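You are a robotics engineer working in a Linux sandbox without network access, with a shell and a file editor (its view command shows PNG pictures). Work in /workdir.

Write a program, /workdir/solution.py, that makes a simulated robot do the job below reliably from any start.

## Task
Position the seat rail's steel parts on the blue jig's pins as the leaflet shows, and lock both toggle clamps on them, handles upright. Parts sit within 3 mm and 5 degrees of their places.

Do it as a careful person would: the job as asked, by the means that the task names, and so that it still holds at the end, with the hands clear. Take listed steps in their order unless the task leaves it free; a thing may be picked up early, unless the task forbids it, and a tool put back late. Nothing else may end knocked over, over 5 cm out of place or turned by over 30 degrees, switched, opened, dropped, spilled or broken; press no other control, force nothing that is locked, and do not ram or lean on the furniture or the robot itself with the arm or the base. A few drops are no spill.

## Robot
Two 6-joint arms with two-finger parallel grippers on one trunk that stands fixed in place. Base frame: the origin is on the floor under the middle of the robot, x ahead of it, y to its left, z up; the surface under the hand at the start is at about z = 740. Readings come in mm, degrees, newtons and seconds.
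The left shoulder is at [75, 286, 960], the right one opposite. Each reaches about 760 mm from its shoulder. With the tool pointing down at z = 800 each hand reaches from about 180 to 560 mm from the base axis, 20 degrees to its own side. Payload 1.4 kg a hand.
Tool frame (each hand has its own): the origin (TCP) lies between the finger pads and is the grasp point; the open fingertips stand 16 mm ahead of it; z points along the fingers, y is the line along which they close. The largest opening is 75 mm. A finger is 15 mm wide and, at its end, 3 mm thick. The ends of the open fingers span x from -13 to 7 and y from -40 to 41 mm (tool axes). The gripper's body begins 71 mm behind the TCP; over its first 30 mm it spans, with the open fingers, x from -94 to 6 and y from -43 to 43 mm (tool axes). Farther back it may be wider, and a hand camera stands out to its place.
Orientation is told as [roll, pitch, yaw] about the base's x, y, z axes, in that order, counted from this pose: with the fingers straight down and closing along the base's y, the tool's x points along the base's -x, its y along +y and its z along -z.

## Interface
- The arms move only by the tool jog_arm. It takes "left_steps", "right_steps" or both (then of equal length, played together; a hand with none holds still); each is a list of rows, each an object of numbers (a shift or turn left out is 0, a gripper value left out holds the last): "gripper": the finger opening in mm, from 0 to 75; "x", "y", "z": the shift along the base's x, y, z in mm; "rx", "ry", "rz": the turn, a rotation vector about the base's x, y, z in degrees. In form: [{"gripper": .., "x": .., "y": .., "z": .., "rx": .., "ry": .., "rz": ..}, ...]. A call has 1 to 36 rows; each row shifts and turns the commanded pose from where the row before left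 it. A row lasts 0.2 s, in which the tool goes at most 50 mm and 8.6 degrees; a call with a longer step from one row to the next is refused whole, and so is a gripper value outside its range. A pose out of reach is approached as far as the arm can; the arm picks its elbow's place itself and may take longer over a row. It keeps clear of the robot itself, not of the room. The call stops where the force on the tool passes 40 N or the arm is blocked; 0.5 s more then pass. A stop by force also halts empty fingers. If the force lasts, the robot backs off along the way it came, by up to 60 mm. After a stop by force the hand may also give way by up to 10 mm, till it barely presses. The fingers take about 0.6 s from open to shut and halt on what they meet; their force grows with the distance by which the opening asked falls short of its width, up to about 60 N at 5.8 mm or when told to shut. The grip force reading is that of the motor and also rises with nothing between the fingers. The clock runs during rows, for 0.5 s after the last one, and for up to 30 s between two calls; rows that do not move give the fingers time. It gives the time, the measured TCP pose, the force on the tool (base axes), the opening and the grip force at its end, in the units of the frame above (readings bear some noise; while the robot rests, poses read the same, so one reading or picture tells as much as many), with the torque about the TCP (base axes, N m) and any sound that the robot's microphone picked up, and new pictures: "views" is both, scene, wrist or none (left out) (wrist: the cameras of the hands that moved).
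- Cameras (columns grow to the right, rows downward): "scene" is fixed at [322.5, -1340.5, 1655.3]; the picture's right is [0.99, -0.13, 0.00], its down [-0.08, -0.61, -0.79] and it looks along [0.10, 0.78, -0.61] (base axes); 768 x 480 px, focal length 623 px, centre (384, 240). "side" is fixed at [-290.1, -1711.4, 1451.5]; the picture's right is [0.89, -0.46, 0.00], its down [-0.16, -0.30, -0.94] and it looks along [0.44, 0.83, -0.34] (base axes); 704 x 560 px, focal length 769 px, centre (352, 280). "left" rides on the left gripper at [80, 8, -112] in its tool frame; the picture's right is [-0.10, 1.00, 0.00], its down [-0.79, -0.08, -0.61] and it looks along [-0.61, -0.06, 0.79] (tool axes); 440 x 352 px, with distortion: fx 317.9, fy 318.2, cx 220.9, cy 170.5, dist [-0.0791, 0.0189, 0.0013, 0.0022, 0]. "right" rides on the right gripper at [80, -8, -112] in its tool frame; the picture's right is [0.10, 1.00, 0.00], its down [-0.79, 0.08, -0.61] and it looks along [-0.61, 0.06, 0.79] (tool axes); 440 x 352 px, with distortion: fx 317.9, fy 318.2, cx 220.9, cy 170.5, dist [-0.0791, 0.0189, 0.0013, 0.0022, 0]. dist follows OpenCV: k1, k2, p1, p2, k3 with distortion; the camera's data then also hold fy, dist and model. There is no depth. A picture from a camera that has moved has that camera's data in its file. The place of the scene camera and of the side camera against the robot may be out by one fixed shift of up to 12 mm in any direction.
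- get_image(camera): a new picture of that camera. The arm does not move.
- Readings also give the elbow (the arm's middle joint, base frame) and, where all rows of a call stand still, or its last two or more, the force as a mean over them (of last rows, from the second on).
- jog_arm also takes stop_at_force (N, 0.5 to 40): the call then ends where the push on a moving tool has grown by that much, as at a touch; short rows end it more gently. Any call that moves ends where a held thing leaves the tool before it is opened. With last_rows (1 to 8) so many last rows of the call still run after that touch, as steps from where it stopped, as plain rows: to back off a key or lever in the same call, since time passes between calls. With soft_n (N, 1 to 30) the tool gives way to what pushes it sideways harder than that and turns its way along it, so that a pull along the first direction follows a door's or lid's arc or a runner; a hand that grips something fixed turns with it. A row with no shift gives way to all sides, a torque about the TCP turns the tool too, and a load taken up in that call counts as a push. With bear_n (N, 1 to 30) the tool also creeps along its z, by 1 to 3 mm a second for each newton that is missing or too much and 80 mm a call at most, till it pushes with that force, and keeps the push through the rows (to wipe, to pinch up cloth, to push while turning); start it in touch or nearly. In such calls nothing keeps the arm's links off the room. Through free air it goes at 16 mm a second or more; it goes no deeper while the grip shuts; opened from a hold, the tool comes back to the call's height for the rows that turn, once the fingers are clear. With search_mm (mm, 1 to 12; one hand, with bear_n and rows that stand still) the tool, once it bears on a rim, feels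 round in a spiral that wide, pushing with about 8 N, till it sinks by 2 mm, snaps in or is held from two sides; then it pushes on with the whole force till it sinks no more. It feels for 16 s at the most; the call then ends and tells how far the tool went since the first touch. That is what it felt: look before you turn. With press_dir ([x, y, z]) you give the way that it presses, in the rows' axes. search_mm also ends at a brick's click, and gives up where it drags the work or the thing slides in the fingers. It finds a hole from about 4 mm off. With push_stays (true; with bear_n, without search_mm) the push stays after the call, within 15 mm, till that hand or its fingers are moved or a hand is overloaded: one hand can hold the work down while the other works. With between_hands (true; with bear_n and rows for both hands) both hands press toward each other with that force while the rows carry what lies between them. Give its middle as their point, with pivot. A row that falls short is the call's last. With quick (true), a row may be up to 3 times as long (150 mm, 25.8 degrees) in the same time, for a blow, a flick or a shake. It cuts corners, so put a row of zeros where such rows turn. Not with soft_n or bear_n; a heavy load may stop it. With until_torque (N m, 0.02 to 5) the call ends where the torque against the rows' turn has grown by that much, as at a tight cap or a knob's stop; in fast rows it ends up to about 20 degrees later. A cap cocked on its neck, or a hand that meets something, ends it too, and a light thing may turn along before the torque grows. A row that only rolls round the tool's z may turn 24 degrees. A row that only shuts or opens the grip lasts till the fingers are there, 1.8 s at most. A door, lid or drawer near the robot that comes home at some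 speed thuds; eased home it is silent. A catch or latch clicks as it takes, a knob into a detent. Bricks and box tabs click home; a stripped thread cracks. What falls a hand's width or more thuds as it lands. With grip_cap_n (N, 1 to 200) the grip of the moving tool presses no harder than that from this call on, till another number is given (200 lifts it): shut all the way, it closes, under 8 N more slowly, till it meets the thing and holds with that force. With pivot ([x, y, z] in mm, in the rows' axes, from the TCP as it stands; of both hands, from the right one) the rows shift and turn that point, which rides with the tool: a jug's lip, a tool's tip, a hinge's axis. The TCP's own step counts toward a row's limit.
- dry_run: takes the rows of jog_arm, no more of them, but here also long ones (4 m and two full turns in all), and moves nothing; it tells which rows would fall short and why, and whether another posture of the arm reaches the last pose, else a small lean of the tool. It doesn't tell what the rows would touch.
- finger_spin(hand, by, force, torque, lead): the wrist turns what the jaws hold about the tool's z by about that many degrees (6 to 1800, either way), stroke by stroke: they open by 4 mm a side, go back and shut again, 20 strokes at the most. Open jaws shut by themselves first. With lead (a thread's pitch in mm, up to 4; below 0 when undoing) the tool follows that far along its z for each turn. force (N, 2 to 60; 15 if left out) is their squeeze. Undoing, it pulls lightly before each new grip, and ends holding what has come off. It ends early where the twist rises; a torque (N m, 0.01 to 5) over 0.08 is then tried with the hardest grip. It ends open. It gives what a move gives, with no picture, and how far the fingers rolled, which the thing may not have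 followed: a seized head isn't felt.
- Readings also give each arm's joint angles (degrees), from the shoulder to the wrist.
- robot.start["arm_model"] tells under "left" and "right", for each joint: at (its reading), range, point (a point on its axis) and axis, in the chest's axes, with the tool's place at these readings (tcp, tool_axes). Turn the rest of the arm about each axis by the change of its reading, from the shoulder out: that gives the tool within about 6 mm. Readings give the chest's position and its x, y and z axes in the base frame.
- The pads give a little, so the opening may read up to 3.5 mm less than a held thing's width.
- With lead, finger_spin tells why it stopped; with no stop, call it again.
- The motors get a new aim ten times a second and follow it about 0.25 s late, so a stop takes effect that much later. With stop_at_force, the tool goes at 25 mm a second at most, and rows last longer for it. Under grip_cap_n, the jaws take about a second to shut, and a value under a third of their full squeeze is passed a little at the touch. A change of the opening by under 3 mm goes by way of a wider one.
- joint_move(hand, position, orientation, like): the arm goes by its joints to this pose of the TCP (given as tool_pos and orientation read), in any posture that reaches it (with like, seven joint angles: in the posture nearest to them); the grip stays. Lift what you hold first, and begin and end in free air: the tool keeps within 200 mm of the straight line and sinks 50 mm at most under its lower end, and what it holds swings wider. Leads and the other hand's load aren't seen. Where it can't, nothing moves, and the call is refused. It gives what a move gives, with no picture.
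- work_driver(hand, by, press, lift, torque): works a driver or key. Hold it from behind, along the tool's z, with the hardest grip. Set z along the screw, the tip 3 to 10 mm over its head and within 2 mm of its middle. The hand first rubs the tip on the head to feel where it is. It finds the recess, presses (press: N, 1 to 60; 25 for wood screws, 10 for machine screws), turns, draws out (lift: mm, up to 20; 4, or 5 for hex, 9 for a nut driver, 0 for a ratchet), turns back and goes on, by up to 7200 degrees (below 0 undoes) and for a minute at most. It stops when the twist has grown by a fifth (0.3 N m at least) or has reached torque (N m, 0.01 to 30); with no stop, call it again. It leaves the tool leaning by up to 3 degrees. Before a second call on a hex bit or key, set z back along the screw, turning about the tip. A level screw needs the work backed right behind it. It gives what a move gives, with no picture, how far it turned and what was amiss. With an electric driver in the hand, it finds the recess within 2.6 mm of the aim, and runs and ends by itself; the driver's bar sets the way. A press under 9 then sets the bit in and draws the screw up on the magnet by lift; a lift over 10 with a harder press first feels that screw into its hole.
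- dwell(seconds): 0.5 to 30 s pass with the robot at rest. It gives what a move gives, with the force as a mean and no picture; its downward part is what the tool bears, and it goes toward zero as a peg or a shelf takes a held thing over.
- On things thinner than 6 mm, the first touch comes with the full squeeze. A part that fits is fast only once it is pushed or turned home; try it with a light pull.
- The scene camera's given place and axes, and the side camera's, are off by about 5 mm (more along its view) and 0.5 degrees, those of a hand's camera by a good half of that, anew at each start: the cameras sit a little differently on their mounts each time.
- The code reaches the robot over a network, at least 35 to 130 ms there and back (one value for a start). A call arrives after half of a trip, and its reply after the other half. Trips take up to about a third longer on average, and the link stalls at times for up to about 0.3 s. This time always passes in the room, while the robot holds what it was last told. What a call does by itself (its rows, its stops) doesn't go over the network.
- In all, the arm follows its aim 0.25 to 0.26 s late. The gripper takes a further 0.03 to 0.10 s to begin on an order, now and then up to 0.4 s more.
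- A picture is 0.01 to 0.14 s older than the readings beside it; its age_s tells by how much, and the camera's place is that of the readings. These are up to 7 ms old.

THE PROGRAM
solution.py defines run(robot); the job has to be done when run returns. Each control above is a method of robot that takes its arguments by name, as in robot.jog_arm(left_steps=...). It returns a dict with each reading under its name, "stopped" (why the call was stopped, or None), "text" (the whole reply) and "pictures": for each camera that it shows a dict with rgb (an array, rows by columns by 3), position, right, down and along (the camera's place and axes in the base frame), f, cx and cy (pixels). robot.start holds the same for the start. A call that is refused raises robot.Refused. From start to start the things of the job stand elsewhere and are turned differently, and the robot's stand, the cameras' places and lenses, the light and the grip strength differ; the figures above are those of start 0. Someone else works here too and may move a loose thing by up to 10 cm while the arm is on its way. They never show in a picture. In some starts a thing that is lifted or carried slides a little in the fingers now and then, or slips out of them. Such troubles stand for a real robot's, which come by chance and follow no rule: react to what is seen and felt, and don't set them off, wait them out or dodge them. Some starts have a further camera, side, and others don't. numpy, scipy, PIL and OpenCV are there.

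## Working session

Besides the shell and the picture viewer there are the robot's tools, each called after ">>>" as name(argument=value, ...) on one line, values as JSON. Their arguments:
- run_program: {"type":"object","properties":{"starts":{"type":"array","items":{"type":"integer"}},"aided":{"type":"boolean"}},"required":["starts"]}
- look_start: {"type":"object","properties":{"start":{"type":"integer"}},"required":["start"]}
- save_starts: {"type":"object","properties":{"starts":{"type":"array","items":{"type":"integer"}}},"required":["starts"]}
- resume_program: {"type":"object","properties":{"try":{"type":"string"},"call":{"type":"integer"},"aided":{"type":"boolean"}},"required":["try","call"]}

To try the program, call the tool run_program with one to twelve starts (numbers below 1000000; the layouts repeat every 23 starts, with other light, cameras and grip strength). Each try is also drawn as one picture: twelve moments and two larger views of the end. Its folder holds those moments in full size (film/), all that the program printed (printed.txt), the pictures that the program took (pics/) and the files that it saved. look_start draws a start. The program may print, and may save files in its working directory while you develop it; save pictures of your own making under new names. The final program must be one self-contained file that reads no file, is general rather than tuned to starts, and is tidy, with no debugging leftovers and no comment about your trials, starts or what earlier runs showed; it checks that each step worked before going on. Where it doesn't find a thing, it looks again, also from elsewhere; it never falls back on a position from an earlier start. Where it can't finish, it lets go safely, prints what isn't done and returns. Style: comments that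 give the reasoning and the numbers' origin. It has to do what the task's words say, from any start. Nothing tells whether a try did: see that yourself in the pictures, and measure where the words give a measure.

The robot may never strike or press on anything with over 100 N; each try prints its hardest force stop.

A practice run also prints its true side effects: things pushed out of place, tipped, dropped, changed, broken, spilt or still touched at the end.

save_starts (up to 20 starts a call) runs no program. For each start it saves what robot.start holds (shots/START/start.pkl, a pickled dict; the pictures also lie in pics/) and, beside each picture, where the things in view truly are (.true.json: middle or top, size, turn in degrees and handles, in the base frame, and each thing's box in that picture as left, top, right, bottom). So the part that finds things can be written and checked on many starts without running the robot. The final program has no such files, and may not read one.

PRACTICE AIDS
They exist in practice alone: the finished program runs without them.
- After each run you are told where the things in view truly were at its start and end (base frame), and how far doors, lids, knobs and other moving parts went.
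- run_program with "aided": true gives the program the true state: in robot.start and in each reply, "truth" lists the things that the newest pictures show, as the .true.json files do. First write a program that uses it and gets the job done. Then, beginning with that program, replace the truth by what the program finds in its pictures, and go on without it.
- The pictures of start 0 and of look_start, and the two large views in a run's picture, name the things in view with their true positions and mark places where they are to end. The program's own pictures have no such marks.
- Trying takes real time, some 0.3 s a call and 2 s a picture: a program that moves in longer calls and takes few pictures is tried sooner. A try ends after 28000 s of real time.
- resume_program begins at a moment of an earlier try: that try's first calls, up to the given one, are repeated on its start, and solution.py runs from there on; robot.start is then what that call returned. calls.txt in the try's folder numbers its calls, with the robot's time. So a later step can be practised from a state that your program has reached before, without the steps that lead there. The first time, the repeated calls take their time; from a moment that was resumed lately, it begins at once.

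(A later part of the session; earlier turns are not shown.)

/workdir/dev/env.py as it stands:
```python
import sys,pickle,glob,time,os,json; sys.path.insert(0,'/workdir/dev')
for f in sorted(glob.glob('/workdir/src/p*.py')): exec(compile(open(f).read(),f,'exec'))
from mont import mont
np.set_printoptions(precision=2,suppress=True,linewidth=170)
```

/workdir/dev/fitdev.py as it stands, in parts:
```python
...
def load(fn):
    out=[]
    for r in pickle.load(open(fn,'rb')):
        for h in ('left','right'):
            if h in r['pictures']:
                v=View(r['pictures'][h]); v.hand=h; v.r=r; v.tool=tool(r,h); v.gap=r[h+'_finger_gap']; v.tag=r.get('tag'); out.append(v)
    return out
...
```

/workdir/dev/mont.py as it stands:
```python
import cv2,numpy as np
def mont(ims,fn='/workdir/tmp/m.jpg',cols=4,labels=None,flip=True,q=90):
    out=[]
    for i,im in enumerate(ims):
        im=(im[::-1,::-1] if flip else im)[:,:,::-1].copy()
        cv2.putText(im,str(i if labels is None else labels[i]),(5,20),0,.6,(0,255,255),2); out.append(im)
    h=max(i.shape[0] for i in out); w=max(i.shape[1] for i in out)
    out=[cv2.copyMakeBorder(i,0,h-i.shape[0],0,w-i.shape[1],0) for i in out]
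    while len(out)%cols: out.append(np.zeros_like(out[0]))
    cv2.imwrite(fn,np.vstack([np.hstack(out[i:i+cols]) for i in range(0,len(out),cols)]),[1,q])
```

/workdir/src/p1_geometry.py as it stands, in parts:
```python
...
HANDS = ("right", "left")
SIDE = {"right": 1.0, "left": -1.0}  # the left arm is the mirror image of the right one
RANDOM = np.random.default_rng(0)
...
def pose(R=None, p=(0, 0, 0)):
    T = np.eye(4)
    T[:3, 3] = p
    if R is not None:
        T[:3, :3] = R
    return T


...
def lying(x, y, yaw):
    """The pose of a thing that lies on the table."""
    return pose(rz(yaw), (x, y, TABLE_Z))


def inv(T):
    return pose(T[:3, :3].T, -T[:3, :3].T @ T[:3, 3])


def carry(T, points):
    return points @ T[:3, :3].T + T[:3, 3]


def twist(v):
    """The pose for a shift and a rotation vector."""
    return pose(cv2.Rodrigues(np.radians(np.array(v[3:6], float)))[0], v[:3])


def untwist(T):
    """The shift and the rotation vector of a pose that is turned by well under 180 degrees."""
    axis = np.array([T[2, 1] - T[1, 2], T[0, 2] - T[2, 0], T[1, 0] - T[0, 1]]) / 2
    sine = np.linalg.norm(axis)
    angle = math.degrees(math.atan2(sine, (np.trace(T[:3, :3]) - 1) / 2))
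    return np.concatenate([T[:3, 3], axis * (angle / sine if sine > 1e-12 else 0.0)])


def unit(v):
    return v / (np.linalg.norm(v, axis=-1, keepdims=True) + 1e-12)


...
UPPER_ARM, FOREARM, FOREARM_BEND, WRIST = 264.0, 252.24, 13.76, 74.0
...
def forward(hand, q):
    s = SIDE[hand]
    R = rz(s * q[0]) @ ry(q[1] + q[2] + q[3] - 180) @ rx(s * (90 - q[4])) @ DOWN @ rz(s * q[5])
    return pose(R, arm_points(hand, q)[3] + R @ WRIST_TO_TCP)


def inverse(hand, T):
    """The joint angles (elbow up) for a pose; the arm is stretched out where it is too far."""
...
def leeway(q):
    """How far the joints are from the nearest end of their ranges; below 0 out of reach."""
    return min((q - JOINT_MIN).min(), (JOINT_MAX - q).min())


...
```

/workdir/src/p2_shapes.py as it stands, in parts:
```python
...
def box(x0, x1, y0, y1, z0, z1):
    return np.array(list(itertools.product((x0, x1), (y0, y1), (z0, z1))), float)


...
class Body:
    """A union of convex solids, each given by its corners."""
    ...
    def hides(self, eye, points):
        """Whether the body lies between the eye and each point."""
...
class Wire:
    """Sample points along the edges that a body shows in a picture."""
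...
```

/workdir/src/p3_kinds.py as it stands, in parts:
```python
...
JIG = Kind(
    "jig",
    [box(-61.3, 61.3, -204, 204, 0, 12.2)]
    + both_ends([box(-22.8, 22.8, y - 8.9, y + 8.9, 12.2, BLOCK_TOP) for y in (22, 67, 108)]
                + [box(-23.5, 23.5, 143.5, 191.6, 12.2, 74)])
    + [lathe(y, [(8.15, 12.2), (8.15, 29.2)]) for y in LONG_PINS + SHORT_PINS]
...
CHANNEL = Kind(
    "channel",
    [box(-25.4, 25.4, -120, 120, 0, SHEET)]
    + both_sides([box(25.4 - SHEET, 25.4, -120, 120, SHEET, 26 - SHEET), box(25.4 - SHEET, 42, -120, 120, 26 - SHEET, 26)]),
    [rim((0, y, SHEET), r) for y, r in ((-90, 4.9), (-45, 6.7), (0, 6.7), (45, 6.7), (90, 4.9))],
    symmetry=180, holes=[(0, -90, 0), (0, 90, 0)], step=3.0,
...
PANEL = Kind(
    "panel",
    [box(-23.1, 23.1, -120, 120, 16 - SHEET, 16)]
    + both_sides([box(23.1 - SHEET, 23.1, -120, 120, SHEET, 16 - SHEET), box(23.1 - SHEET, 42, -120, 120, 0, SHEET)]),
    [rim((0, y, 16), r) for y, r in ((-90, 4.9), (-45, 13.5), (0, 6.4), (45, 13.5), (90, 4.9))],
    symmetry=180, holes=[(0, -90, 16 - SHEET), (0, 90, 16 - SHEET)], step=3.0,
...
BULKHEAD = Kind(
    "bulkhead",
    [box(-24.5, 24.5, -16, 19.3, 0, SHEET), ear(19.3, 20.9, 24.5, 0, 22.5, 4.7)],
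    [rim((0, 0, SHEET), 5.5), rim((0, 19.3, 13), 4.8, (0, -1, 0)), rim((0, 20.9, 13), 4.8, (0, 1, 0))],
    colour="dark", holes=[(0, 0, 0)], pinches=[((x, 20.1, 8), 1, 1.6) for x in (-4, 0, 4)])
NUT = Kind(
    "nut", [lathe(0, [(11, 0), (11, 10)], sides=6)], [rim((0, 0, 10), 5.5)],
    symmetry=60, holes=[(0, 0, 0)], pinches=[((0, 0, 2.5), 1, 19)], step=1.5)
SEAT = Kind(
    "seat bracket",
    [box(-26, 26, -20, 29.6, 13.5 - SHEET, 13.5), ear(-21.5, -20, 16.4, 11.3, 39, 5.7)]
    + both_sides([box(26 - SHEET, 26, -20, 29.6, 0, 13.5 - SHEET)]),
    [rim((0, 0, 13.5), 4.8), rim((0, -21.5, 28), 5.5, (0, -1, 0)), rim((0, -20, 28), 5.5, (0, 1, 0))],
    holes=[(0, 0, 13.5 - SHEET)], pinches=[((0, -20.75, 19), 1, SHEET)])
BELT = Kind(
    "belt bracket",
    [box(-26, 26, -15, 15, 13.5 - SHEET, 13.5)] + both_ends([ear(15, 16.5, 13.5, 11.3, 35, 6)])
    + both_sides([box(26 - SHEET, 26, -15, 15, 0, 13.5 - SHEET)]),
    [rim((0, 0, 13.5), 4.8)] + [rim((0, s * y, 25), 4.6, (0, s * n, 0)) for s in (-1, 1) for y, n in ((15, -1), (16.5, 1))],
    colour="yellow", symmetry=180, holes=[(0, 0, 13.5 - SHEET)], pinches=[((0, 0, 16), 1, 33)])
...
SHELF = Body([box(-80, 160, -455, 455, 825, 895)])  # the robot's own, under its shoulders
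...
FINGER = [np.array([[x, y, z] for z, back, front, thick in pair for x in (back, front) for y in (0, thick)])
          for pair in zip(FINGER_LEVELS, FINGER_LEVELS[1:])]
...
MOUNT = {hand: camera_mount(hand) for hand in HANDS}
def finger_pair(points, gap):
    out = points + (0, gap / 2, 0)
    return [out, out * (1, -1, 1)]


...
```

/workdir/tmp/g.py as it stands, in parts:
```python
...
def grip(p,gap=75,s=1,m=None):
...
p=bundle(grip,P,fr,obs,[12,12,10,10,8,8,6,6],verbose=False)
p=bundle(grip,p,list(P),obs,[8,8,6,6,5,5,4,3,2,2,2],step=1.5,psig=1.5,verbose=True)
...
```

View /workdir/tmp/m.jpg

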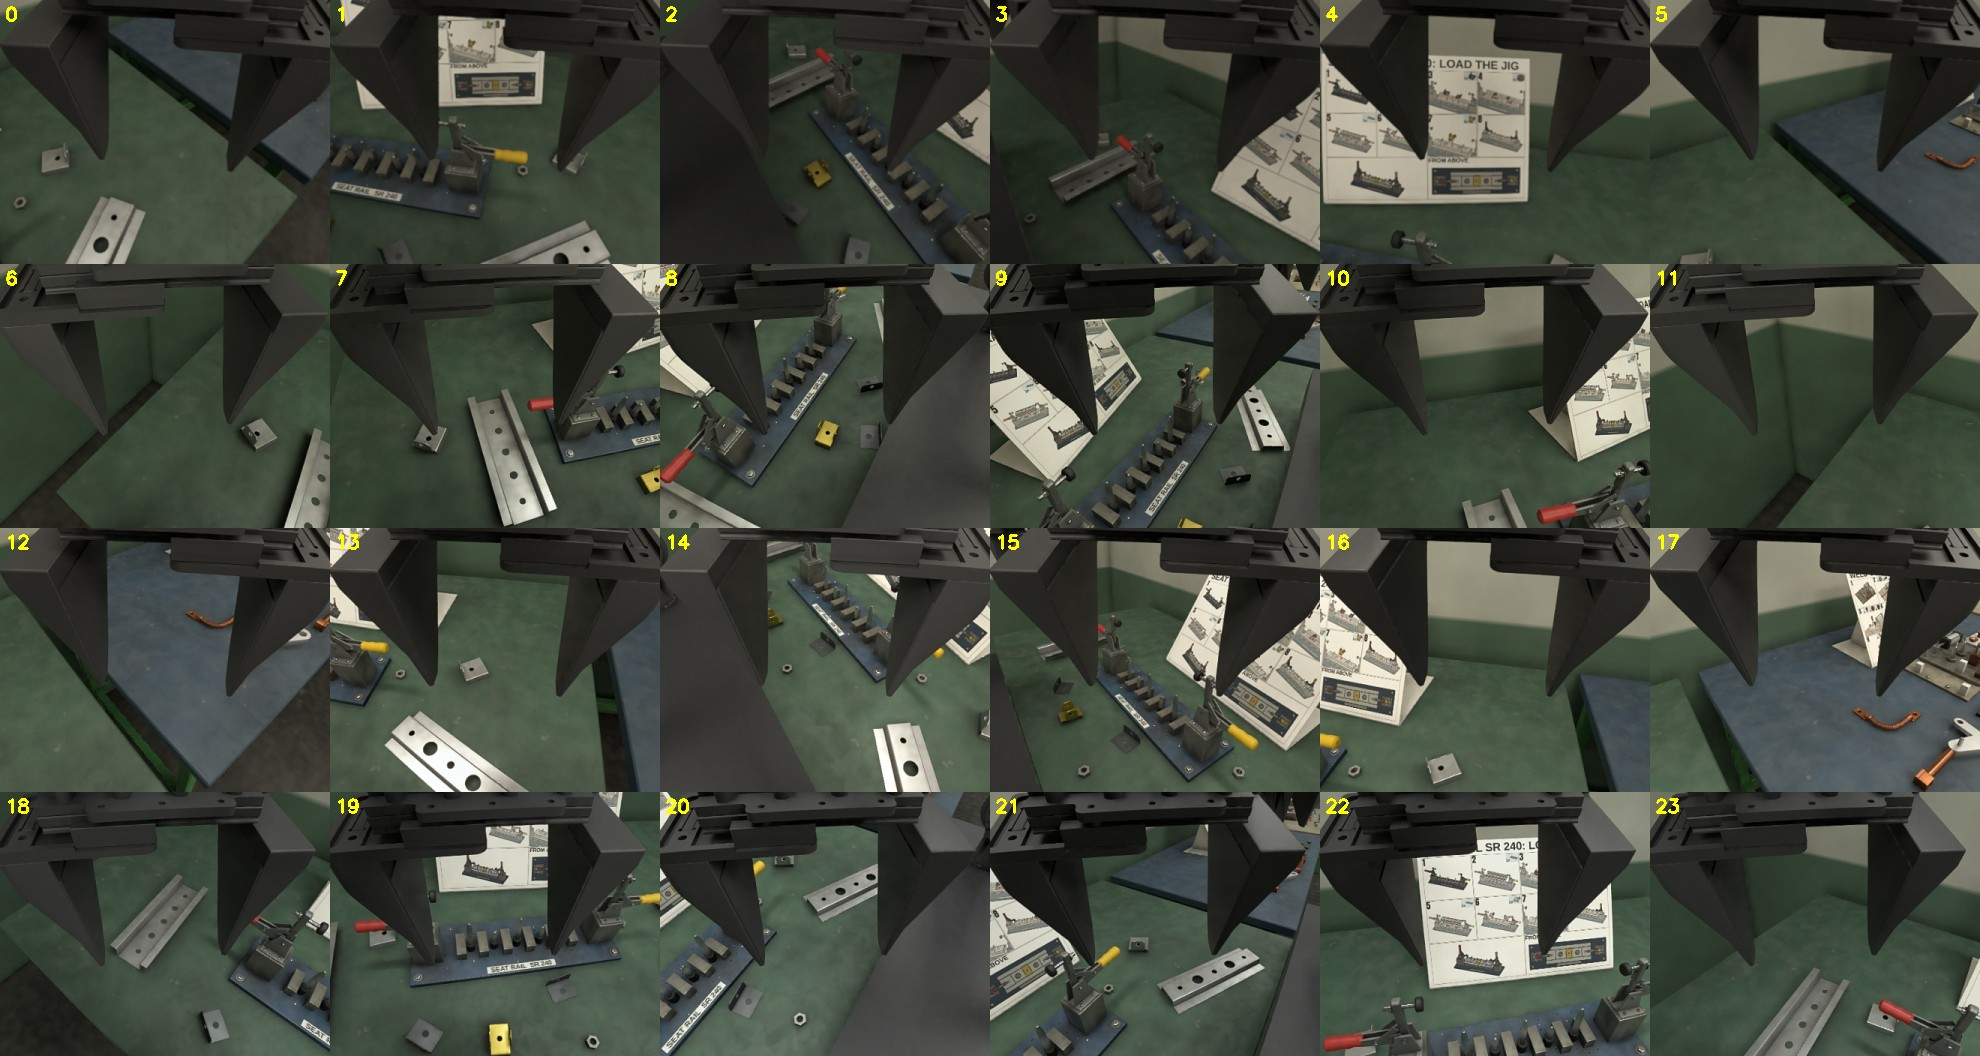

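```bash
cd /workdir && sed -n 1,22p tmp/g.py | cut -c1-330; python3 -c "
import pickle; p=pickle.load(open('/workdir/tmp/grip.pkl','rb')); print({k:round(v,2) for k,v in p.items()})"
```

```text
exec(open('/workdir/dev/fitdev.py').read()); exec(open('/workdir/dev/models.py').read())
ZS=[15,6,-3,-10,-20,-32,-42,-48,-55]
P={}
for f in 'AB':
    P.update({f+'x0':3.3,f+'x1':0.02,f+'zt':18.,f+'yt':1.7,f+'i0':0.2,f+'i1':0.2,f+'f0':-11.,f+'f1':-45.})
    for z in ZS: P[f+'y%d'%z]=np.interp(z,[-57,-47,-9,18],[26.8,25.3,7.9,3])
P.update(rx=0.8,rz=-57.,ry=33.,bz=-57.,by0=26.8,by1=26.)
for h in 'LR':
    for i in range(6): P[h+str(i)]=0.
for k in ['x0','x1','zt','yt','i0','y15','y6','y-3','y-10','f0']: del P['B'+k]
for z in ZS[3:]: P['Ay%d'%z]=np.interp(z,[-57,-47,-9,18],[24,23,7.3,3])
def grip(p,gap=75,s=1,m=None):
    p={**{'B'+k[1:]:v for k,v in p.items() if k[0]=='A'},**p}
    C=[]
    for f,sg in (('A',-1),('B',1)):
        x=lambda z:p[f+'x0']+p[f+'x1']*z/10
        cs=[[[x(z),p[f+'y%d'%z],z] for z in ZS],[[x(17),p[f+'yt']-.5,p[f+'zt']],[x(17),p[f+'yt']+.5,p[f+'zt']]],[[p[f+'f0'],p[f+'i0'],15],[p[f+'f1'],p[f+'i1'],-30]]]
        if f=='A': cs+=[[[p['rx'],-8,p['rz']],[p['rx'],-27,p['rz']]],[[p['rx'],-p['ry'],-61],[p['rx'],-p['ry'],-69]]]
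        else: cs+=[[[-1,p['by0'],p['bz']],[-25,p['by1'],p['bz']]]]
        for c in cs:
            V=np.array(c,float); V[:,1]=s*sg*(V[:,1]+gap/2)
            if m: V=carry(twist([p[m+str(i)]*(1 if i<3 else .12) for i in range(6)]),V-[80,0,-112])+[80,0,-112]
{'Ax0': np.float64(6.26), 'Ax1': np.float64(0.28), 'Azt': np.float64(16.18), 'Ayt': np.float64(1.29), 'Ai0': np.float64(-0.44), 'Ai1': np.float64(2.2), 'Af0': np.float64(-7.75), 'Af1': np.float64(-49.7), 'Ay15': np.float64(2.41), 'Ay6': np.float64(4.24), 'Ay-3': np.float64(6.0), 'Ay-10': np.float64(7.57), 'Ay-20': np.float64(11.98), 'Ay-32': np.float64(17.32), 'Ay-42': np.float64(21.84), 'Ay-48': np.float64(23.81), 'Ay-55': np.float64(24.09), 'Bi1': np.float64(3.13), 'Bf1': np.float64(-51.8), 'By-20': np.float64(12.25), 'By-32': np.float64(17.69), 'By-42': np.float64(22.17), 'By-48': np.float64(25.09), 'By-55': np.float64(26.43), 'rx': np.float64(6.96), 'rz': np.float64(-61.75), 'ry': np.float64(32.46), 'bz': np.float64(-60.33), 'by0': np.float64(23.47), 'by1': np.float64(23.49), 'L0': np.float64(-2.94), 'L1': np.float64(0.89), 'L2': np.float64(-1.07), 'L3': np.float64(4.61), 'L4': np.float64(-0.43), 'L5': np.float64(3.36), 'R0': np.float64(-2.43), 'R1': np.float64(2.35), 'R2': np.float64(1.97), 'R3': np.float64(1.11), 'R4': np.float64(1.67), 'R5': np.float64(-2.72)}
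```

```bash
cd /workdir && cat > src/p4_vision.py <<'E'
# ---------------------------------------------------------------------------- vision

class View:
    """One picture: its lens, its edges and colours, and a mask of what the robot hides."""

    def __init__(self, camera, picture):
        self.camera, self.rgb = camera, picture["rgb"]
        self.focal = np.array([picture["f"], picture.get("fy", picture["f"])])
        self.centre = np.array([picture["cx"], picture["cy"]])
        self.dist = np.array(picture.get("dist", np.zeros(5)), float)
        self.size = np.array(self.rgb.shape[1::-1])
        self.mask = np.zeros(self.rgb.shape[:2], np.uint8)
        # In logarithms, brightness, greenness and redness don't depend on exposure or colour cast.
        smooth = cv2.GaussianBlur(self.rgb.astype(np.float32), (0, 0), 0.6)
        r, g, b = cv2.split(np.log(smooth + 3 + 0.2 * float(np.median(smooth))))
        self.tones = cv2.merge([(r + g + b) / 3, 2 * g - r - b, 1.2 * (r - b)])
        self.edge_maps = {}

    def project(self, points):
        """Pixels for points in the camera's frame."""
        x = points[..., :2] / np.maximum(points[..., 2:], 5.0)
        r2 = np.minimum((x * x).sum(-1, keepdims=True), 2.0)
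        k1, k2, p1, p2, _ = self.dist
        skew = np.array([p2, p1])
        return (x * (1 + k1 * r2 + k2 * r2 * r2 + 2 * (x @ skew)[..., None]) + skew * r2) * self.focal + self.centre

    def rays(self, pixels):
        K = np.array([[self.focal[0], 0, self.centre[0]], [0, self.focal[1], self.centre[1]], [0, 0, 1]])
        x = cv2.undistortPoints(np.array(pixels, float).reshape(-1, 1, 2), K, self.dist).reshape(-1, 2)
        return np.c_[x, np.ones(len(x))]

    def sample(self, image, pixels):
        """An image's values at pixels; 0 outside it."""
        x, y = (np.clip(pixels[..., i] + 1.5, 0, self.size[i] + 1).astype(int) for i in (0, 1))
        return np.pad(image, 1)[y, x]

    def shows(self, points):
        """Whether points in the camera's frame fall on the free part of the picture."""
        return (self.sample(self.mask == 0, self.project(points))) & (points[..., 2] > 20)

    def outline(self, body, T, margin):
        """The pixels that a body at T covers, widened by a margin."""
        image = np.zeros_like(self.mask)
        for V in body.solids:
            V = carry(T, V)
            # Points between the corners cut the solid off in front of the lens and follow its distortion.
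            V = np.vstack([V + (np.roll(V, k, 0) - V) * t for k in (1, 2, 4) for t in np.linspace(0, 1, 9)])
            pixels = np.clip(self.project(V[V[:, 2] > 20]), -5000, 5000)
            if len(pixels) > 2:
                cv2.fillConvexPoly(image, cv2.convexHull(np.rint(pixels).astype(np.int32)), 1)
        return cv2.dilate(image, np.ones((2 * margin + 1,) * 2, np.uint8))

    def edge_support(self, pixels, normals, blur):
        """How much of an edge across each normal lies near each pixel, less what is usual around it."""
        if blur not in self.edge_maps:
            gx, gy = (cv2.Sobel(self.tones, cv2.CV_32F, *order) / 8 for order in ((1, 0), (0, 1)))
            xx, xy, yy = (gx * gx).sum(2), (gx * gy).sum(2), (gy * gy).sum(2)
            steep = [np.sqrt(np.abs(math.cos(a) ** 2 * xx + math.sin(2 * a) * xy + math.sin(a) ** 2 * yy))
                     for a in np.arange(12) * np.pi / 12]
            maps = []
            for k in range(12):
                edge = np.maximum(steep[k] - 1.5 * steep[k - 6] - 0.005, 0) * (self.mask == 0)
                edge = cv2.GaussianBlur(edge / (edge + 0.04), (0, 0), blur)
                maps.append(np.pad((edge - 0.7 * cv2.blur(edge, (21, 21))) * (self.mask == 0), 1))
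            self.edge_maps[blur] = np.array(maps)
        k = np.rint(np.arctan2(normals[..., 1], normals[..., 0]) * 12 / np.pi).astype(int) % 12
        x, y = (np.clip(pixels[..., i] + 1.5, 0, self.size[i] + 1).astype(int) for i in (0, 1))
        return self.edge_maps[blur][k, y, x]

    def nearest_edges(self, pixels, normals, reach):
        """The distance along each normal to the best edge within reach, and its clearness (0 to 1)."""
        steps = np.arange(-reach - 1, reach + 1.1, 0.5)
        line = pixels[:, None] + steps[:, None] * normals[:, None]
        beside = normals[:, None, ::-1] * (1.2, -1.2)
        tones = sum(cv2.remap(self.tones, (line + s * beside).astype(np.float32), None, cv2.INTER_CUBIC,
                              borderMode=cv2.BORDER_REPLICATE) for s in (-1, 0, 1))
        slope = np.linalg.norm(tones[:, 2:] - tones[:, :-2], axis=2) / 3 * self.sample(self.mask == 0, line[:, 1:-1])
        before, at, after, steps = slope[:, :-2], slope[:, 1:-1], slope[:, 2:], steps[2:-2]
        peak = (at >= before) & (at > after) & (before > 0) & (after > 0) & (at > 0.012)
        merit = peak * at / (at + 0.06) * np.exp(-0.5 * (steps / (0.8 * reach)) ** 2)
        best = np.arange(len(merit)), merit.argmax(1)
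        before, at, after = before[best], at[best], after[best]
        offset = steps[best[1]] + 0.25 * (before - after) / np.minimum(before - 2 * at + after, -1e-6)
        return offset * peak[best], at ** 2 / (at ** 2 + 0.04 ** 2) * peak[best]


class Trace:
    """The samples of a thing's wire that a view shows when the thing is at T in the camera's frame."""

    def __init__(self, view, kind, T, blockers=()):
        wire, points = kind.wire, carry(T, kind.wire.points)
        to_eye = unit(inv(T)[:3, 3] - wire.points)
        a, b = (to_eye * wire.n1).sum(1), (to_eye * wire.n2).sum(1)
        k = np.flatnonzero(np.where(wire.sort == Wire.ROUND, a * b < 0, np.maximum(a, b) > 0.03) & view.shows(points))
        span = wire.span[k] * np.linalg.norm(view.project(points[k] + wire.ways[k] @ T[:3, :3].T) - view.project(points[k]), axis=1)
        thin = max(1, int(2.5 / span.mean())) if len(k) else 1
        k, span = k[::thin], span[::thin] * thin
        for body, S in [(kind.body, T), *blockers]:
            if len(k):
                clear = ~body.hides(inv(S)[:3, 3], carry(inv(S), points[k]))
                k, span = k[clear], span[clear]
        self.view, self.points, self.ways = view, wire.points[k], wire.ways[k]
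        # An outline or a hole counts fully for each 4 pixels; a fold is rounded and often faint.
        self.weight = np.minimum(span / 4, 1) * np.where((a * b < 0)[k] | (wire.sort[k] == Wire.DRAWN), 1.0, 0.35)

    def at(self, T):
        """Pixels, edge normals, and how the pixels move with a twist of the thing."""
        P = carry(T, self.points)
        pixels = self.view.project(P)
        normals = unit(self.view.project(P + 0.1 * self.ways @ T[:3, :3].T) - pixels)[:, ::-1] * (-1, 1)
        G = np.concatenate([np.broadcast_to(np.eye(2), (len(P), 2, 2)), -P[:, :2, None] / P[:, 2:, None]], axis=2)
        G = (G * self.view.focal[:, None] / P[:, 2:, None]) @ T[:3, :3]
        return pixels, normals, np.concatenate([G, np.radians(np.cross(self.points[:, None], G))], axis=2)


class Fit:
    """A wire drawn onto the picture's edges, from a start pose and against a prior (pose, covariance)."""

    def __init__(self, view, kind, start, prior, covariance, blockers=()):
        self.pose, self.score, self.quality, self.surprise = start, 0.0, 0.0, 0.0
        stiffness = np.linalg.inv(covariance)
        for reaches in ((4, 3, 3), (2, 2, 1.5)):
            trace = Trace(view, kind, self.pose, blockers)
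            if trace.weight.sum() < 4:
                return
            for reach in reaches:
                pixels, normals, motion = trace.at(self.pose)
                offset, clearness = view.nearest_edges(pixels, normals, reach)
                J = np.einsum("ni,nij->nj", normals, motion)
                # An edge is placed to half a pixel; ones far off the wire belong to something else.
                weight = trace.weight * clearness / (1 + (offset / (0.3 * reach)) ** 2) ** 2 / 0.5 ** 2
                self.information = J.T @ (J * weight[:, None])
                pull = J.T @ (weight * offset) - stiffness @ untwist(inv(prior) @ self.pose)
                self.pose = self.pose @ twist(np.linalg.solve(self.information + stiffness, pull))
        self.error = untwist(inv(prior) @ self.pose)
        self.surprise = self.error @ stiffness @ self.error
        self.score = trace.weight @ (clearness * np.exp(-0.5 * (offset / 0.7) ** 2))
        self.quality = self.score / trace.weight.sum()


def match(view, kind, T, covariance, blockers=()):
    """The best fit of a thing within the uncertainty of its pose T in the camera; None if it is out of view."""
    trace = Trace(view, kind, T, blockers)
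    if trace.weight.sum() < 6:
        return None
    few = slice(None, None, len(trace.weight) // 250 + 1)
    pixels, normals, motion, weight = (v[few] for v in (*trace.at(T), trace.weight))
    # Search along the independent ways in which the uncertainty moves the wire in the picture.
    root = np.linalg.cholesky(covariance)
    squares, ways = np.linalg.eigh(np.einsum("nij,nik->jk", motion @ root, motion @ root) / len(pixels))
    spread, ways = np.sqrt(np.maximum(squares, 1e-9)), root @ ways
    moves = (motion @ ways).reshape(-1, 6).T.astype(np.float32)
    tries = RANDOM.normal(0, 1.2, (int(np.clip(6 * np.prod(np.maximum(2 * spread, 1)), 40, 6000)), 6)) * (spread > 0.7)
    tries[0] = 0
    for blur, stride in ((2.0, 3.0), (2.0, 2.0), (1.0, 1.2), (1.0, 0.7)):
        moved = pixels.astype(np.float32) + (tries.astype(np.float32) @ moves).reshape(len(tries), -1, 2)
        merit = view.edge_support(moved, normals, blur) @ weight / weight.sum() - 0.002 * (tries ** 2).sum(1)
        leaders = []
        for z in tries[np.argsort(-merit)[:300]]:
            if len(leaders) < 10 and all(np.linalg.norm((z - other) * spread) > 3 for other in leaders):
                leaders.append(z)
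        tries = np.repeat(leaders, 40, axis=0) + RANDOM.normal(0, 1, (40 * len(leaders), 6)) * np.minimum(stride / spread, 0.5)
        tries[::40] = leaders
    starts = [T @ twist(ways @ z) for z in leaders[:2]] + [T] * (spread.max() < 6)
    return max((Fit(view, kind, start, T, covariance, blockers) for start in starts), key=lambda fit: fit.score - 0.3 * fit.surprise)


class Fingers:
    """The outlines of the fingers that the hand camera sees, as a thing to be fitted."""

    body = Body([box(0, 1, 0, 1, -300, -299)])  # the outlines are never hidden

    def __init__(self, hand, gap):
        tip = [(6.7, 2.4, 15), (6.4, 4.25, 6), (6.2, 6.0, -3), (6.0, 7.55, -10)]
        curves = []
        for side, flank, far in ((-1, (12.0, 17.3, 21.85), (-49.7, 2.2, -30)), (1, (12.25, 17.7, 22.15), (-51.8, 3.1, -30))):
            lines = [tip + [(6.26 + 0.028 * z, y, z) for y, z in zip(flank, (-20, -32, -42))],
                     [(6.7, 0.8, 16.2), (6.7, 1.8, 16.2)], [(-7.75, -0.44, 15), far]]
            if side < 0:  # this finger carries the rack
                lines += [[(7, -8, -61.75), (7, -27, -61.75)], [(7, -32.5, -61), (7, -32.5, -69)]]
            else:
                lines += [[(-1, 23.5, -60.3), (-25, 23.5, -60.3)]]
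            curves += [((np.array(line) + (0, gap / 2, 0)) * (1, side * SIDE[hand], 1), np.array([1.0, 0, 0])) for line in lines]
        self.wire = Wire(self.body, curves, 1.2)


E
cat > src/p5_belief.py <<'E'
# ---------------------------------------------------------------------------- belief

class Thing:
    """A thing of the job. Its pose is that of its parent (the room, a hand or the jig), then
    its pivot, then an uncertain twist, then the rest."""

    def __init__(self, kind):
        self.kind, self.parent, self.pivot, self.rest = kind, None, None, np.eye(4)


class Belief:
    """A Kalman filter over the errors of the arms and cameras and the poses of the things."""

    # The sizes of an arm's errors: zeros of the joints, their yield to gravity, the place of
    # the shoulder, and the place of the fingers on the wrist.
    ARM = np.r_[[3.0] * 6, [1.0] * 3, 4, 4, 4, 0.3, 0.3, 0.3, [1.5] * 3, [0.4] * 3]
    # What this model leaves; it is a new one after some 25 degrees of travel.
    DRIFT, DRIFT_TRAVEL = np.array([0.8, 0.8, 0.8, 0.25, 0.25, 0.25]), 25.0
    HAND_CAMERA = np.array([2.5, 2.5, 3.0, 0.3, 0.3, 0.3])
    ROOM_CAMERA = np.array([9.0, 9.0, 10.0, 0.5, 0.5, 0.5])

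    def __init__(self, joints):
        self.x, self.P, self.slots = np.zeros(0), np.zeros((0, 0)), {}
        self.q, self.mounts = dict(joints), dict(MOUNT)
        for hand in HANDS:
            self.renew((hand, "arm"), self.ARM)
            self.renew((hand, "drift"), self.DRIFT)
            self.renew((hand, "camera"), self.HAND_CAMERA)

    def renew(self, key, sigmas):
        """Forget all about one block of unknowns."""
        if key not in self.slots:
            self.slots[key] = np.arange(len(sigmas)) + len(self.x)
            self.x, self.P = np.pad(self.x, (0, len(sigmas))), np.pad(self.P, (0, len(sigmas)))
        k = self.slots[key]
        self.x[k], self.P[k], self.P[:, k] = 0, 0, 0
        self.P[k, k] = np.square(sigmas)

    def loosen(self, key, sigmas):
        self.P[self.slots[key], self.slots[key]] += np.square(sigmas)

    def put(self, thing, T, sigmas, parent=None, pivot=None):
        """Begin anew with a thing at T in its parent's frame."""
        thing.parent, thing.pivot = parent, T if pivot is None else pivot
        thing.rest = inv(thing.pivot) @ T
        self.renew(thing, sigmas)

    def add_camera(self, camera, picture):
        U, _, Vt = np.linalg.svd(np.c_[picture["right"], picture["down"], picture["along"]])
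        self.mounts[camera] = pose(U @ Vt, picture["position"])
        self.renew((camera, "camera"), self.ROOM_CAMERA)

    def moved(self, hand, q):
        k, kept = self.slots[hand, "drift"], math.exp(-np.linalg.norm(q - self.q[hand]) / self.DRIFT_TRAVEL)
        self.q[hand] = q
        self.x[k] *= kept
        self.P[k] *= kept
        self.P[:, k] *= kept
        self.loosen((hand, "drift"), self.DRIFT * math.sqrt(1 - kept ** 2))

    def tool(self, hand, q=None):
        """Where the fingers truly are when the motors read q."""
        q, e = self.q[hand] if q is None else q, self.x[self.slots[hand, "arm"]]
        upper, fore, wrist = np.sin(np.radians(np.cumsum(q[1:4]) - (0, FOREARM_BEND, 0)))
        levers = np.array([upper + 0.6 * fore + 0.2 * wrist, fore + 0.4 * wrist, wrist])  # of the arm's own weight
        true = q + e[:6] + np.r_[0, e[6:9] * (levers - (1.2, 1.0, 0.2)), 0, 0]
        return twist(e[9:15]) @ forward(hand, true) @ twist(e[15:21] + self.x[self.slots[hand, "drift"]])

    def joints(self, hand, T):
        """What the motors have to read for the fingers to be at T truly."""
        wanted = inverse(hand, T)
        q = wanted - self.x[self.slots[hand, "arm"][:6]]
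        for _ in range(2 if leeway(q) > -8 else 0):
            q = q + wanted - inverse(hand, self.tool(hand, q))
        return q

    def camera(self, name):
        mount = self.mounts[name] @ twist(self.x[self.slots[name, "camera"]])
        return self.tool(name) @ mount if name in HANDS else mount

    def place(self, thing):
        """The pose in the room of a thing, or of a hand by its name."""
        if thing is None or thing in HANDS:
            return np.eye(4) if thing is None else self.tool(thing)
        return self.place(thing.parent) @ thing.pivot @ twist(self.x[self.slots[thing]]) @ thing.rest

    def unknowns(self, thing):
        if thing is None or thing in HANDS:
            return [] if thing is None else [(thing, "arm"), (thing, "drift")]
        return [thing] + self.unknowns(thing.parent)

    def seen_from(self, camera, thing):
        """A thing's pose in a camera's frame, and how it twists with each unknown."""
        ends = [set(self.unknowns(camera if camera in HANDS else None)), set(self.unknowns(thing))]
        T, J = inv(self.camera(camera)) @ self.place(thing), np.zeros((6, len(self.x)))
        for key in (ends[0] ^ ends[1]) | {(camera, "camera")}:
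            for i in self.slots[key]:
                self.x[i] += 0.01
                J[:, i] = untwist(inv(self.camera(camera) @ T) @ self.place(thing)) / 0.01
                self.x[i] -= 0.01
        return T, J

    def observe(self, view, thing, kind, blockers=(), needed=0.45):
        """Look for a thing where it is believed to be, and learn from the fit if it is a good one."""
        T, J = self.seen_from(view.camera, thing)
        # A fit is never better than the wire model: 0.2 mm across the view, 0.3 % of the distance along it.
        sight = T[:3, :3].T @ carry(T, kind.wire.points.mean(0))
        floor = np.diag([0.2] * 3 + [0.1] * 3) ** 2
        floor[:3, :3] += np.outer(sight, sight) * 0.003 ** 2
        S = J @ self.P @ J.T + floor
        fit = match(view, kind, T, S, blockers)
        if fit is not None:
            fit.good = fit.quality >= needed and fit.surprise < 40
        if fit is not None and fit.good:
            gain, before, error = self.P @ J.T @ np.linalg.inv(S), self.x.copy(), fit.error
            self.x += gain @ error
            if np.abs(error[3:]).max() > 1:  # so large a step isn't linear; make up for it
                aim = fit.pose @ twist(-floor @ np.linalg.solve(S, error))
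                T, J = self.seen_from(view.camera, thing)
                S = J @ self.P @ J.T + floor
                gain = self.P @ J.T @ np.linalg.inv(S)
                self.x += gain @ untwist(inv(T) @ aim)
            self.P -= gain @ (S - np.linalg.inv(np.linalg.inv(S) + fit.information)) @ gain.T
            self.P = (self.P + self.P.T) / 2
        return fit

    def mask_hand(self, view, gap):
        """Learn the hand camera's place from the fingers, then mask them."""
        hand = view.camera
        self.observe(view, hand, Fingers(hand, gap))
        rack = box(-30, 8, -gap / 2 - 27, 33 - gap / 2, -70, -58) * (1, SIDE[hand], 1)
        gripper = Body([V for solid in FINGER for V in finger_pair(solid, gap)] + [rack, box(-94, 3, -60, 60, -101, -66)])
        view.mask, view.edge_maps = view.outline(gripper, inv(self.camera(hand)) @ self.tool(hand), 3), {}
        view.mask[300:] = 1  # the gripper's body


E
cat >> dev/env.py <<'E'
def draw(view,items,k=2,gamma=0.7,crop=None,mask=False):
    im=(255*(view.rgb/255.)**gamma).astype(np.uint8)
    if mask: im[view.mask>0]//=2
    im=cv2.resize(im,None,fx=k,fy=k,interpolation=cv2.INTER_CUBIC); allp=[]
    for kind,T,*rest in items:
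        tr=Trace(view,kind,T,rest[0] if rest else ())
        if not len(tr.points): continue
        uv=(tr.at(T)[0]+.5)*k-.5; allp.append(uv)
        for u in uv: cv2.circle(im,tuple(np.rint(u*16).astype(int)),10,rest[1] if len(rest)>1 else (255,0,0),-1,cv2.LINE_AA,4)
    if crop and allp:
        c=(allp[0].min(0)+allp[0].max(0))/2; x=int(np.clip(c[0]-crop/2,0,im.shape[1]-crop)); y=int(np.clip(c[1]-crop/2,0,im.shape[0]-crop)); im=im[y:y+crop,x:x+crop]
    return im
KIND={'deep rail channel':CHANNEL,'shallow closing panel':PANEL,'dark bulkhead':BULKHEAD,'weld nut':NUT,'seat bracket':SEAT,'belt bracket':BELT}
LAY=pickle.load(open('/workdir/tmp/layouts.pkl','rb')); LAY[20]['jig']=(588,22,45)
E
cat > tmp/a.py <<'E'
exec(open('/workdir/dev/env.py').read())
out={}
for s in map(int,sys.argv[1:]):
    d=pickle.load(open(f'runs/010_start{s}/log.pkl','rb')); log=[e for e in d['log'] if e['hand'] in HANDS]
    B=Belief({h:np.zeros(6) for h in HANDS}); jig=Thing(JIG); B.put(jig,lying(*LAY[s]['jig']),[.1,.1,.1,.01,.01,.01]); ims=[]; t=time.time(); row=[]; obs=[]
    for e in sorted(log,key=lambda e:e['tag']!='jig'):
        h=e['hand']; B.moved(h,e['q']); v=View(h,e['pic']); ff=B.observe(v,h,Fingers(h,e['gap'])); B.mask_hand(v,e['gap'])
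        f=B.observe(v,jig,JIG,[(SHELF,inv(B.camera(h)))])
        if f: row.append('%s%.2f/%.2f/%d/%d%s'%(h[0],ff.quality,f.quality,f.score,f.surprise,'' if f.good else '!'))
        if f and f.good and f.score>40: obs.append(dict(hand=h,q=e['q'],way=e['way'],T=f.pose,H=f.information))
        if e['tag']=='jig' and f: ims.append(draw(v,[(JIG,f.pose)],k=1,mask=True))
    print(s,'%.1fs'%(time.time()-t),' '.join(row))
    for h in HANDS: print(h,B.x[B.slots[h,'arm']],B.x[B.slots[h,'camera']])
    out[s]=dict(obs=obs,B=B.x,P=B.P,mount={h:MOUNT[h]@twist(B.x[B.slots[h,'camera']]) for h in HANDS})
pickle.dump(out,open('tmp/cal.pkl','wb'))
mont(ims[:12],cols=4)
E
python3 tmp/a.py 0 5 12 13 9 22
```

```text
Traceback (most recent call last):
  File "/workdir/tmp/a.py", line 7, in <module>
    h=e['hand']; B.moved(h,e['q']); v=View(h,e['pic']); ff=B.observe(v,h,Fingers(h,e['gap'])); B.mask_hand(v,e['gap'])
                                                           ~~~~~~~~~^^^^^^^^^^^^^^^^^^^^^^^^^
  File "/workdir/src/p5_belief.py", line 111, in observe
    fit = match(view, kind, T, S, blockers)
  File "/workdir/src/p4_vision.py", line 164, in match
    starts = [T @ twist(ways @ z) for z in leaders[:2]] + [T] * (spread.max() < 6)
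                                                          ~~~~^~~~~~~~~~~~~~~~~~~~
TypeError: can't multiply sequence by non-int of type 'numpy.bool'
```

```bash
cd /workdir && sed -i 's/+ \[T\] \* (spread.max() < 6)/+ ([T] if spread.max() < 6 else [])/' src/p4_vision.py && export OMP_NUM_THREADS=1 OPENBLAS_NUM_THREADS=1 && python3 tmp/a.py 0 5 12 13 9 22
```

```text
0 30.8s r0.83/0.72/354/0 r0.86/0.73/509/1 r0.83/0.73/386/3 r0.84/0.68/307/1 r0.82/0.64/289/0 r0.81/0.69/412/1 r0.87/0.69/403/2 r0.84/0.70/401/2 r0.83/0.69/449/1 l0.74/0.66/350/1 l0.76/0.67/304/4 l0.76/0.64/352/4 l0.81/0.59/258/2 l0.82/0.67/281/2 l0.79/0.66/331/1 l0.78/0.68/315/0 l0.73/0.65/354/3 l0.73/0.62/309/4 r0.82/0.65/84/2 r0.86/0.72/280/3 r0.77/0.72/119/4 r0.86/0.66/134/5 r0.81/0.71/436/1 r0.87/0.53/51/3 l0.78/0.68/115/12 l0.77/0.69/44/3 l0.78/0.64/267/2 l0.80/0.56/69/3 r0.85/0.76/15/0 r0.86/0.68/116/0 r0.82/0.74/377/1 r0.84/0.67/390/1 r0.85/0.68/75/1 r0.81/0.72/315/0 r0.82/0.75/87/2 r0.82/0.67/222/1 r0.78/0.67/335/0 l0.82/0.60/22/3 l0.82/0.75/53/1 l0.79/0.65/211/5 l0.83/0.48/55/0
right [-0.57 -0.31  0.66 -0.52 -1.07 -0.78  0.36  0.12  0.28  7.17 -0.79 -2.21 -0.02 -0.59  0.19  1.64  0.16 -1.5   0.26 -0.22 -0.03] [-2.9  -2.06  3.58 -0.03  0.61  0.09]
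left [-0.85 -0.01  0.65 -1.86 -0.66 -0.8   0.3   0.84  0.45  4.82  4.43 -2.91  0.49 -0.97 -0.1   2.65 -0.22 -1.19 -0.01 -0.43  0.04] [ 1.22 -1.77 -0.73  0.09  0.11 -0.29]
5 25.3s r0.91/0.74/352/1 r0.90/0.80/323/1 r0.90/0.71/348/1 r0.91/0.73/476/1 r0.89/0.75/480/2 r0.91/0.78/264/0 r0.90/0.74/461/2 r0.90/0.68/236/0 r0.90/0.80/351/1 l0.91/0.78/522/1 l0.88/0.80/403/1 l0.85/0.80/572/1 l0.89/0.77/494/9 l0.89/0.81/347/0 l0.89/0.80/448/8 l0.87/0.82/452/2 l0.90/0.76/435/5 l0.87/0.74/544/8 r0.89/0.62/77/4 r0.71/0.78/283/2 r0.88/0.73/343/0 r0.91/0.60/28/0 l0.85/0.80/220/11 l0.83/0.79/391/1 l0.83/0.84/285/2 l0.88/0.77/142/4 l0.88/0.77/333/0 l0.84/0.51/24/12 r0.89/0.57/56/3 r0.82/0.78/48/1 r0.89/0.60/16/0 l0.83/0.79/172/3 l0.87/0.54/61/7 l0.87/0.81/27/0 l0.82/0.83/126/1 l0.82/0.83/92/1 l0.81/0.76/320/2 l0.79/0.81/119/2
right [-0.08  0.37  0.17 -1.89  0.13  1.63  0.51  0.68  0.18  1.69 -3.27 -0.52 -0.12 -0.67  0.03  1.5   0.65 -1.25  0.28 -0.18 -0.01] [-0.78 -3.95  4.89 -0.09  0.55  0.09]
left [-1.11 -0.05  0.38  2.07 -1.75  0.28  0.15  0.31  0.8  15.59  4.96 -4.84  0.28 -0.58 -0.42  0.23  0.27 -3.3  -0.1  -0.11 -0.01] [-0.45 -0.2  -2.03 -0.24 -0.01  0.14]
12 24.3s r0.86/0.71/317/2 r0.85/0.69/528/3 r0.86/0.69/414/6 r0.86/0.68/391/2 r0.86/0.66/260/2 r0.83/0.73/435/1 r0.84/0.73/507/0 r0.85/0.72/521/2 r0.87/0.68/515/3 l0.79/0.64/361/0 l0.85/0.67/302/3 l0.79/0.64/357/1 l0.84/0.67/520/1 l0.80/0.65/405/2 l0.78/0.66/448/3 l0.80/0.62/288/1 l0.82/0.62/395/6 l0.81/0.63/331/3 r0.79/0.60/22/1 r0.81/0.68/231/2 r0.75/0.71/164/3 r0.81/0.71/256/1 r0.86/0.69/391/1 l0.78/0.69/109/8 l0.75/0.57/79/5 l0.83/0.65/311/2 l0.74/0.64/174/4 r0.87/0.66/116/0 r0.83/0.70/206/3 r0.66/0.71/149/3 l0.86/0.55/91/1 l0.77/0.63/201/2 l0.85/0.51/49/6 l0.88/0.70/35/1 l0.74/0.63/76/1 l0.77/0.59/73/5
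right [-0.56  0.28 -0.29 -1.9  -1.77  1.24  0.43 -0.35  0.92  2.21 -6.   -4.45 -0.25 -0.85  0.02  1.37 -0.46 -0.33  0.07 -0.23  0.04] [ 0.36 -1.81 -2.29  0.17  0.34 -0.13]
left [-0.45 -0.42  0.32  2.09  0.53  0.23  0.29  0.94  0.43 12.34  6.2  -8.11  0.43 -0.5  -0.32  0.64 -0.09 -0.9  -0.07 -0.48  0.  ] [ 2.38 -3.4  -2.37 -0.05  0.16 -0.11]
13 23.7s r0.76/0.68/360/2 r0.75/0.63/464/2 r0.78/0.63/387/7 r0.78/0.66/404/2 r0.77/0.60/261/1 r0.75/0.64/378/2 r0.74/0.64/372/2 r0.78/0.65/358/3 r0.78/0.61/373/3 l0.86/0.70/380/2 l0.85/0.76/386/3 l0.87/0.69/537/3 l0.86/0.71/453/6 l0.87/0.68/420/3 l0.89/0.78/355/0 l0.89/0.79/325/0 l0.87/0.70/360/1 l0.87/0.71/345/1 r0.79/0.63/52/2 r0.81/0.64/288/2 r0.70/0.67/245/3 r0.81/0.64/180/2 r0.76/0.65/322/1 l0.87/0.73/134/8 l0.81/0.73/140/8 l0.87/0.70/340/1 l0.88/0.60/89/8 r0.82/0.55/27/1 r0.79/0.61/200/3 r0.76/0.58/78/3 r0.80/0.64/340/3 r0.79/0.72/172/3 r0.82/0.68/34/0 r0.77/0.67/20/0 r0.77/0.61/160/3 r0.78/0.66/201/1 l0.85/0.69/144/1 l0.86/0.65/152/0 l0.86/0.70/112/1 l0.89/0.64/128/6 l0.89/0.66/25/2
right [ 0.31 -0.11  0.46 -0.8   2.28  3.8   0.69 -0.13  0.48  6.74 -0.28 -3.03 -0.08 -0.71  0.19  1.98  0.03 -1.27  0.23 -0.33  0.06] [ 2.61 -4.34  3.65  0.23  0.5  -0.15]
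left [ 0.11  0.16 -0.14  2.6   2.96 -1.91  0.34  0.82  0.75 14.22  3.04 -4.9   0.49 -0.65 -0.4   0.41  0.8  -0.25 -0.01 -0.37 -0.01] [-0.57 -3.24 -2.41  0.01 -0.16  0.05]
9 29.4s r0.82/0.68/368/1 r0.79/0.68/508/2 r0.76/0.70/418/6 r0.80/0.63/285/3 r0.79/0.59/271/2 r0.83/0.64/384/2 r0.81/0.64/395/2 r0.77/0.65/392/2 r0.77/0.66/467/0 l0.87/0.71/266/0 l0.87/0.72/448/8 l0.90/0.70/298/1 l0.87/0.70/501/1 l0.91/0.72/337/1 l0.80/0.69/494/7 l0.90/0.71/451/0 l0.83/0.71/444/4 l0.90/0.68/329/0 r0.77/0.61/113/7 r0.80/0.66/285/2 r0.78/0.69/172/7 r0.83/0.65/163/8 r0.79/0.67/380/1 r0.81/0.43/32/6! l0.84/0.66/96/2 l0.88/0.76/152/3 l0.90/0.69/310/1 l0.87/0.58/55/1 r0.85/0.62/21/2 r0.81/0.68/144/6 r0.78/0.68/120/2 r0.72/0.52/77/5 r0.75/0.59/244/1 l0.82/0.67/26/2 l0.84/0.67/128/3 l0.86/0.79/168/1
right [-0.94  0.36 -0.06  2.04 -1.95  3.71  0.52  0.46  0.6  15.54 -4.41 -3.24  0.06 -0.71  0.42  1.83  0.39 -0.82  0.39 -0.46  0.04] [-1.31 -3.11  3.74  0.26  0.28  0.16]
left [-0.88  0.09  0.28 -0.57 -1.34  1.11  0.42  0.28  0.58  4.7   4.85 -1.55  0.28 -0.61 -0.1   1.57  0.32 -1.15 -0.11 -0.13 -0.03] [ 1.42 -4.21  1.35 -0.11  0.09 -0.14]
22 26.5s r0.81/0.73/337/1 r0.77/0.71/417/1 r0.79/0.72/281/1 r0.78/0.74/385/2 r0.82/0.69/382/1 r0.84/0.66/446/1 r0.81/0.71/412/3 r0.81/0.72/369/1 r0.81/0.67/294/1 l0.90/0.77/505/0 l0.85/0.77/547/4 l0.85/0.76/345/12 l0.90/0.76/485/6 l0.86/0.71/271/7 l0.89/0.76/339/1 l0.88/0.77/479/1 l0.92/0.70/105/2 l0.91/0.76/347/0 r0.80/0.73/361/6 r0.79/0.70/367/0 r0.83/0.72/227/0 r0.81/0.75/32/0 l0.85/0.81/248/9 l0.85/0.77/373/1 l0.90/0.82/405/2 l0.88/0.63/86/3 r0.86/0.59/27/12 r0.86/0.56/65/5 r0.85/0.58/70/2 r0.86/0.52/73/2 l0.89/0.69/213/4 l0.87/0.73/258/1 l0.90/0.77/65/3
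right [ 0.44  0.14  0.34 -1.07  1.58  3.06  0.26  0.4   0.76  5.7  -1.79 -0.96 -0.08 -0.66  0.16  1.99 -0.8  -1.83  0.05 -0.18  0.1 ] [ 0.17 -1.51  5.53  0.34  0.46 -0.39]
left [-0.21 -0.05  0.12  2.47  0.87  0.02  0.27  0.44  0.41 12.55  5.21 -3.58  0.42 -0.35 -0.33  1.47  0.89 -1.95  0.05 -0.24 -0.05] [ 2.55 -2.49  1.9  -0.22 -0.14  0.08]
```

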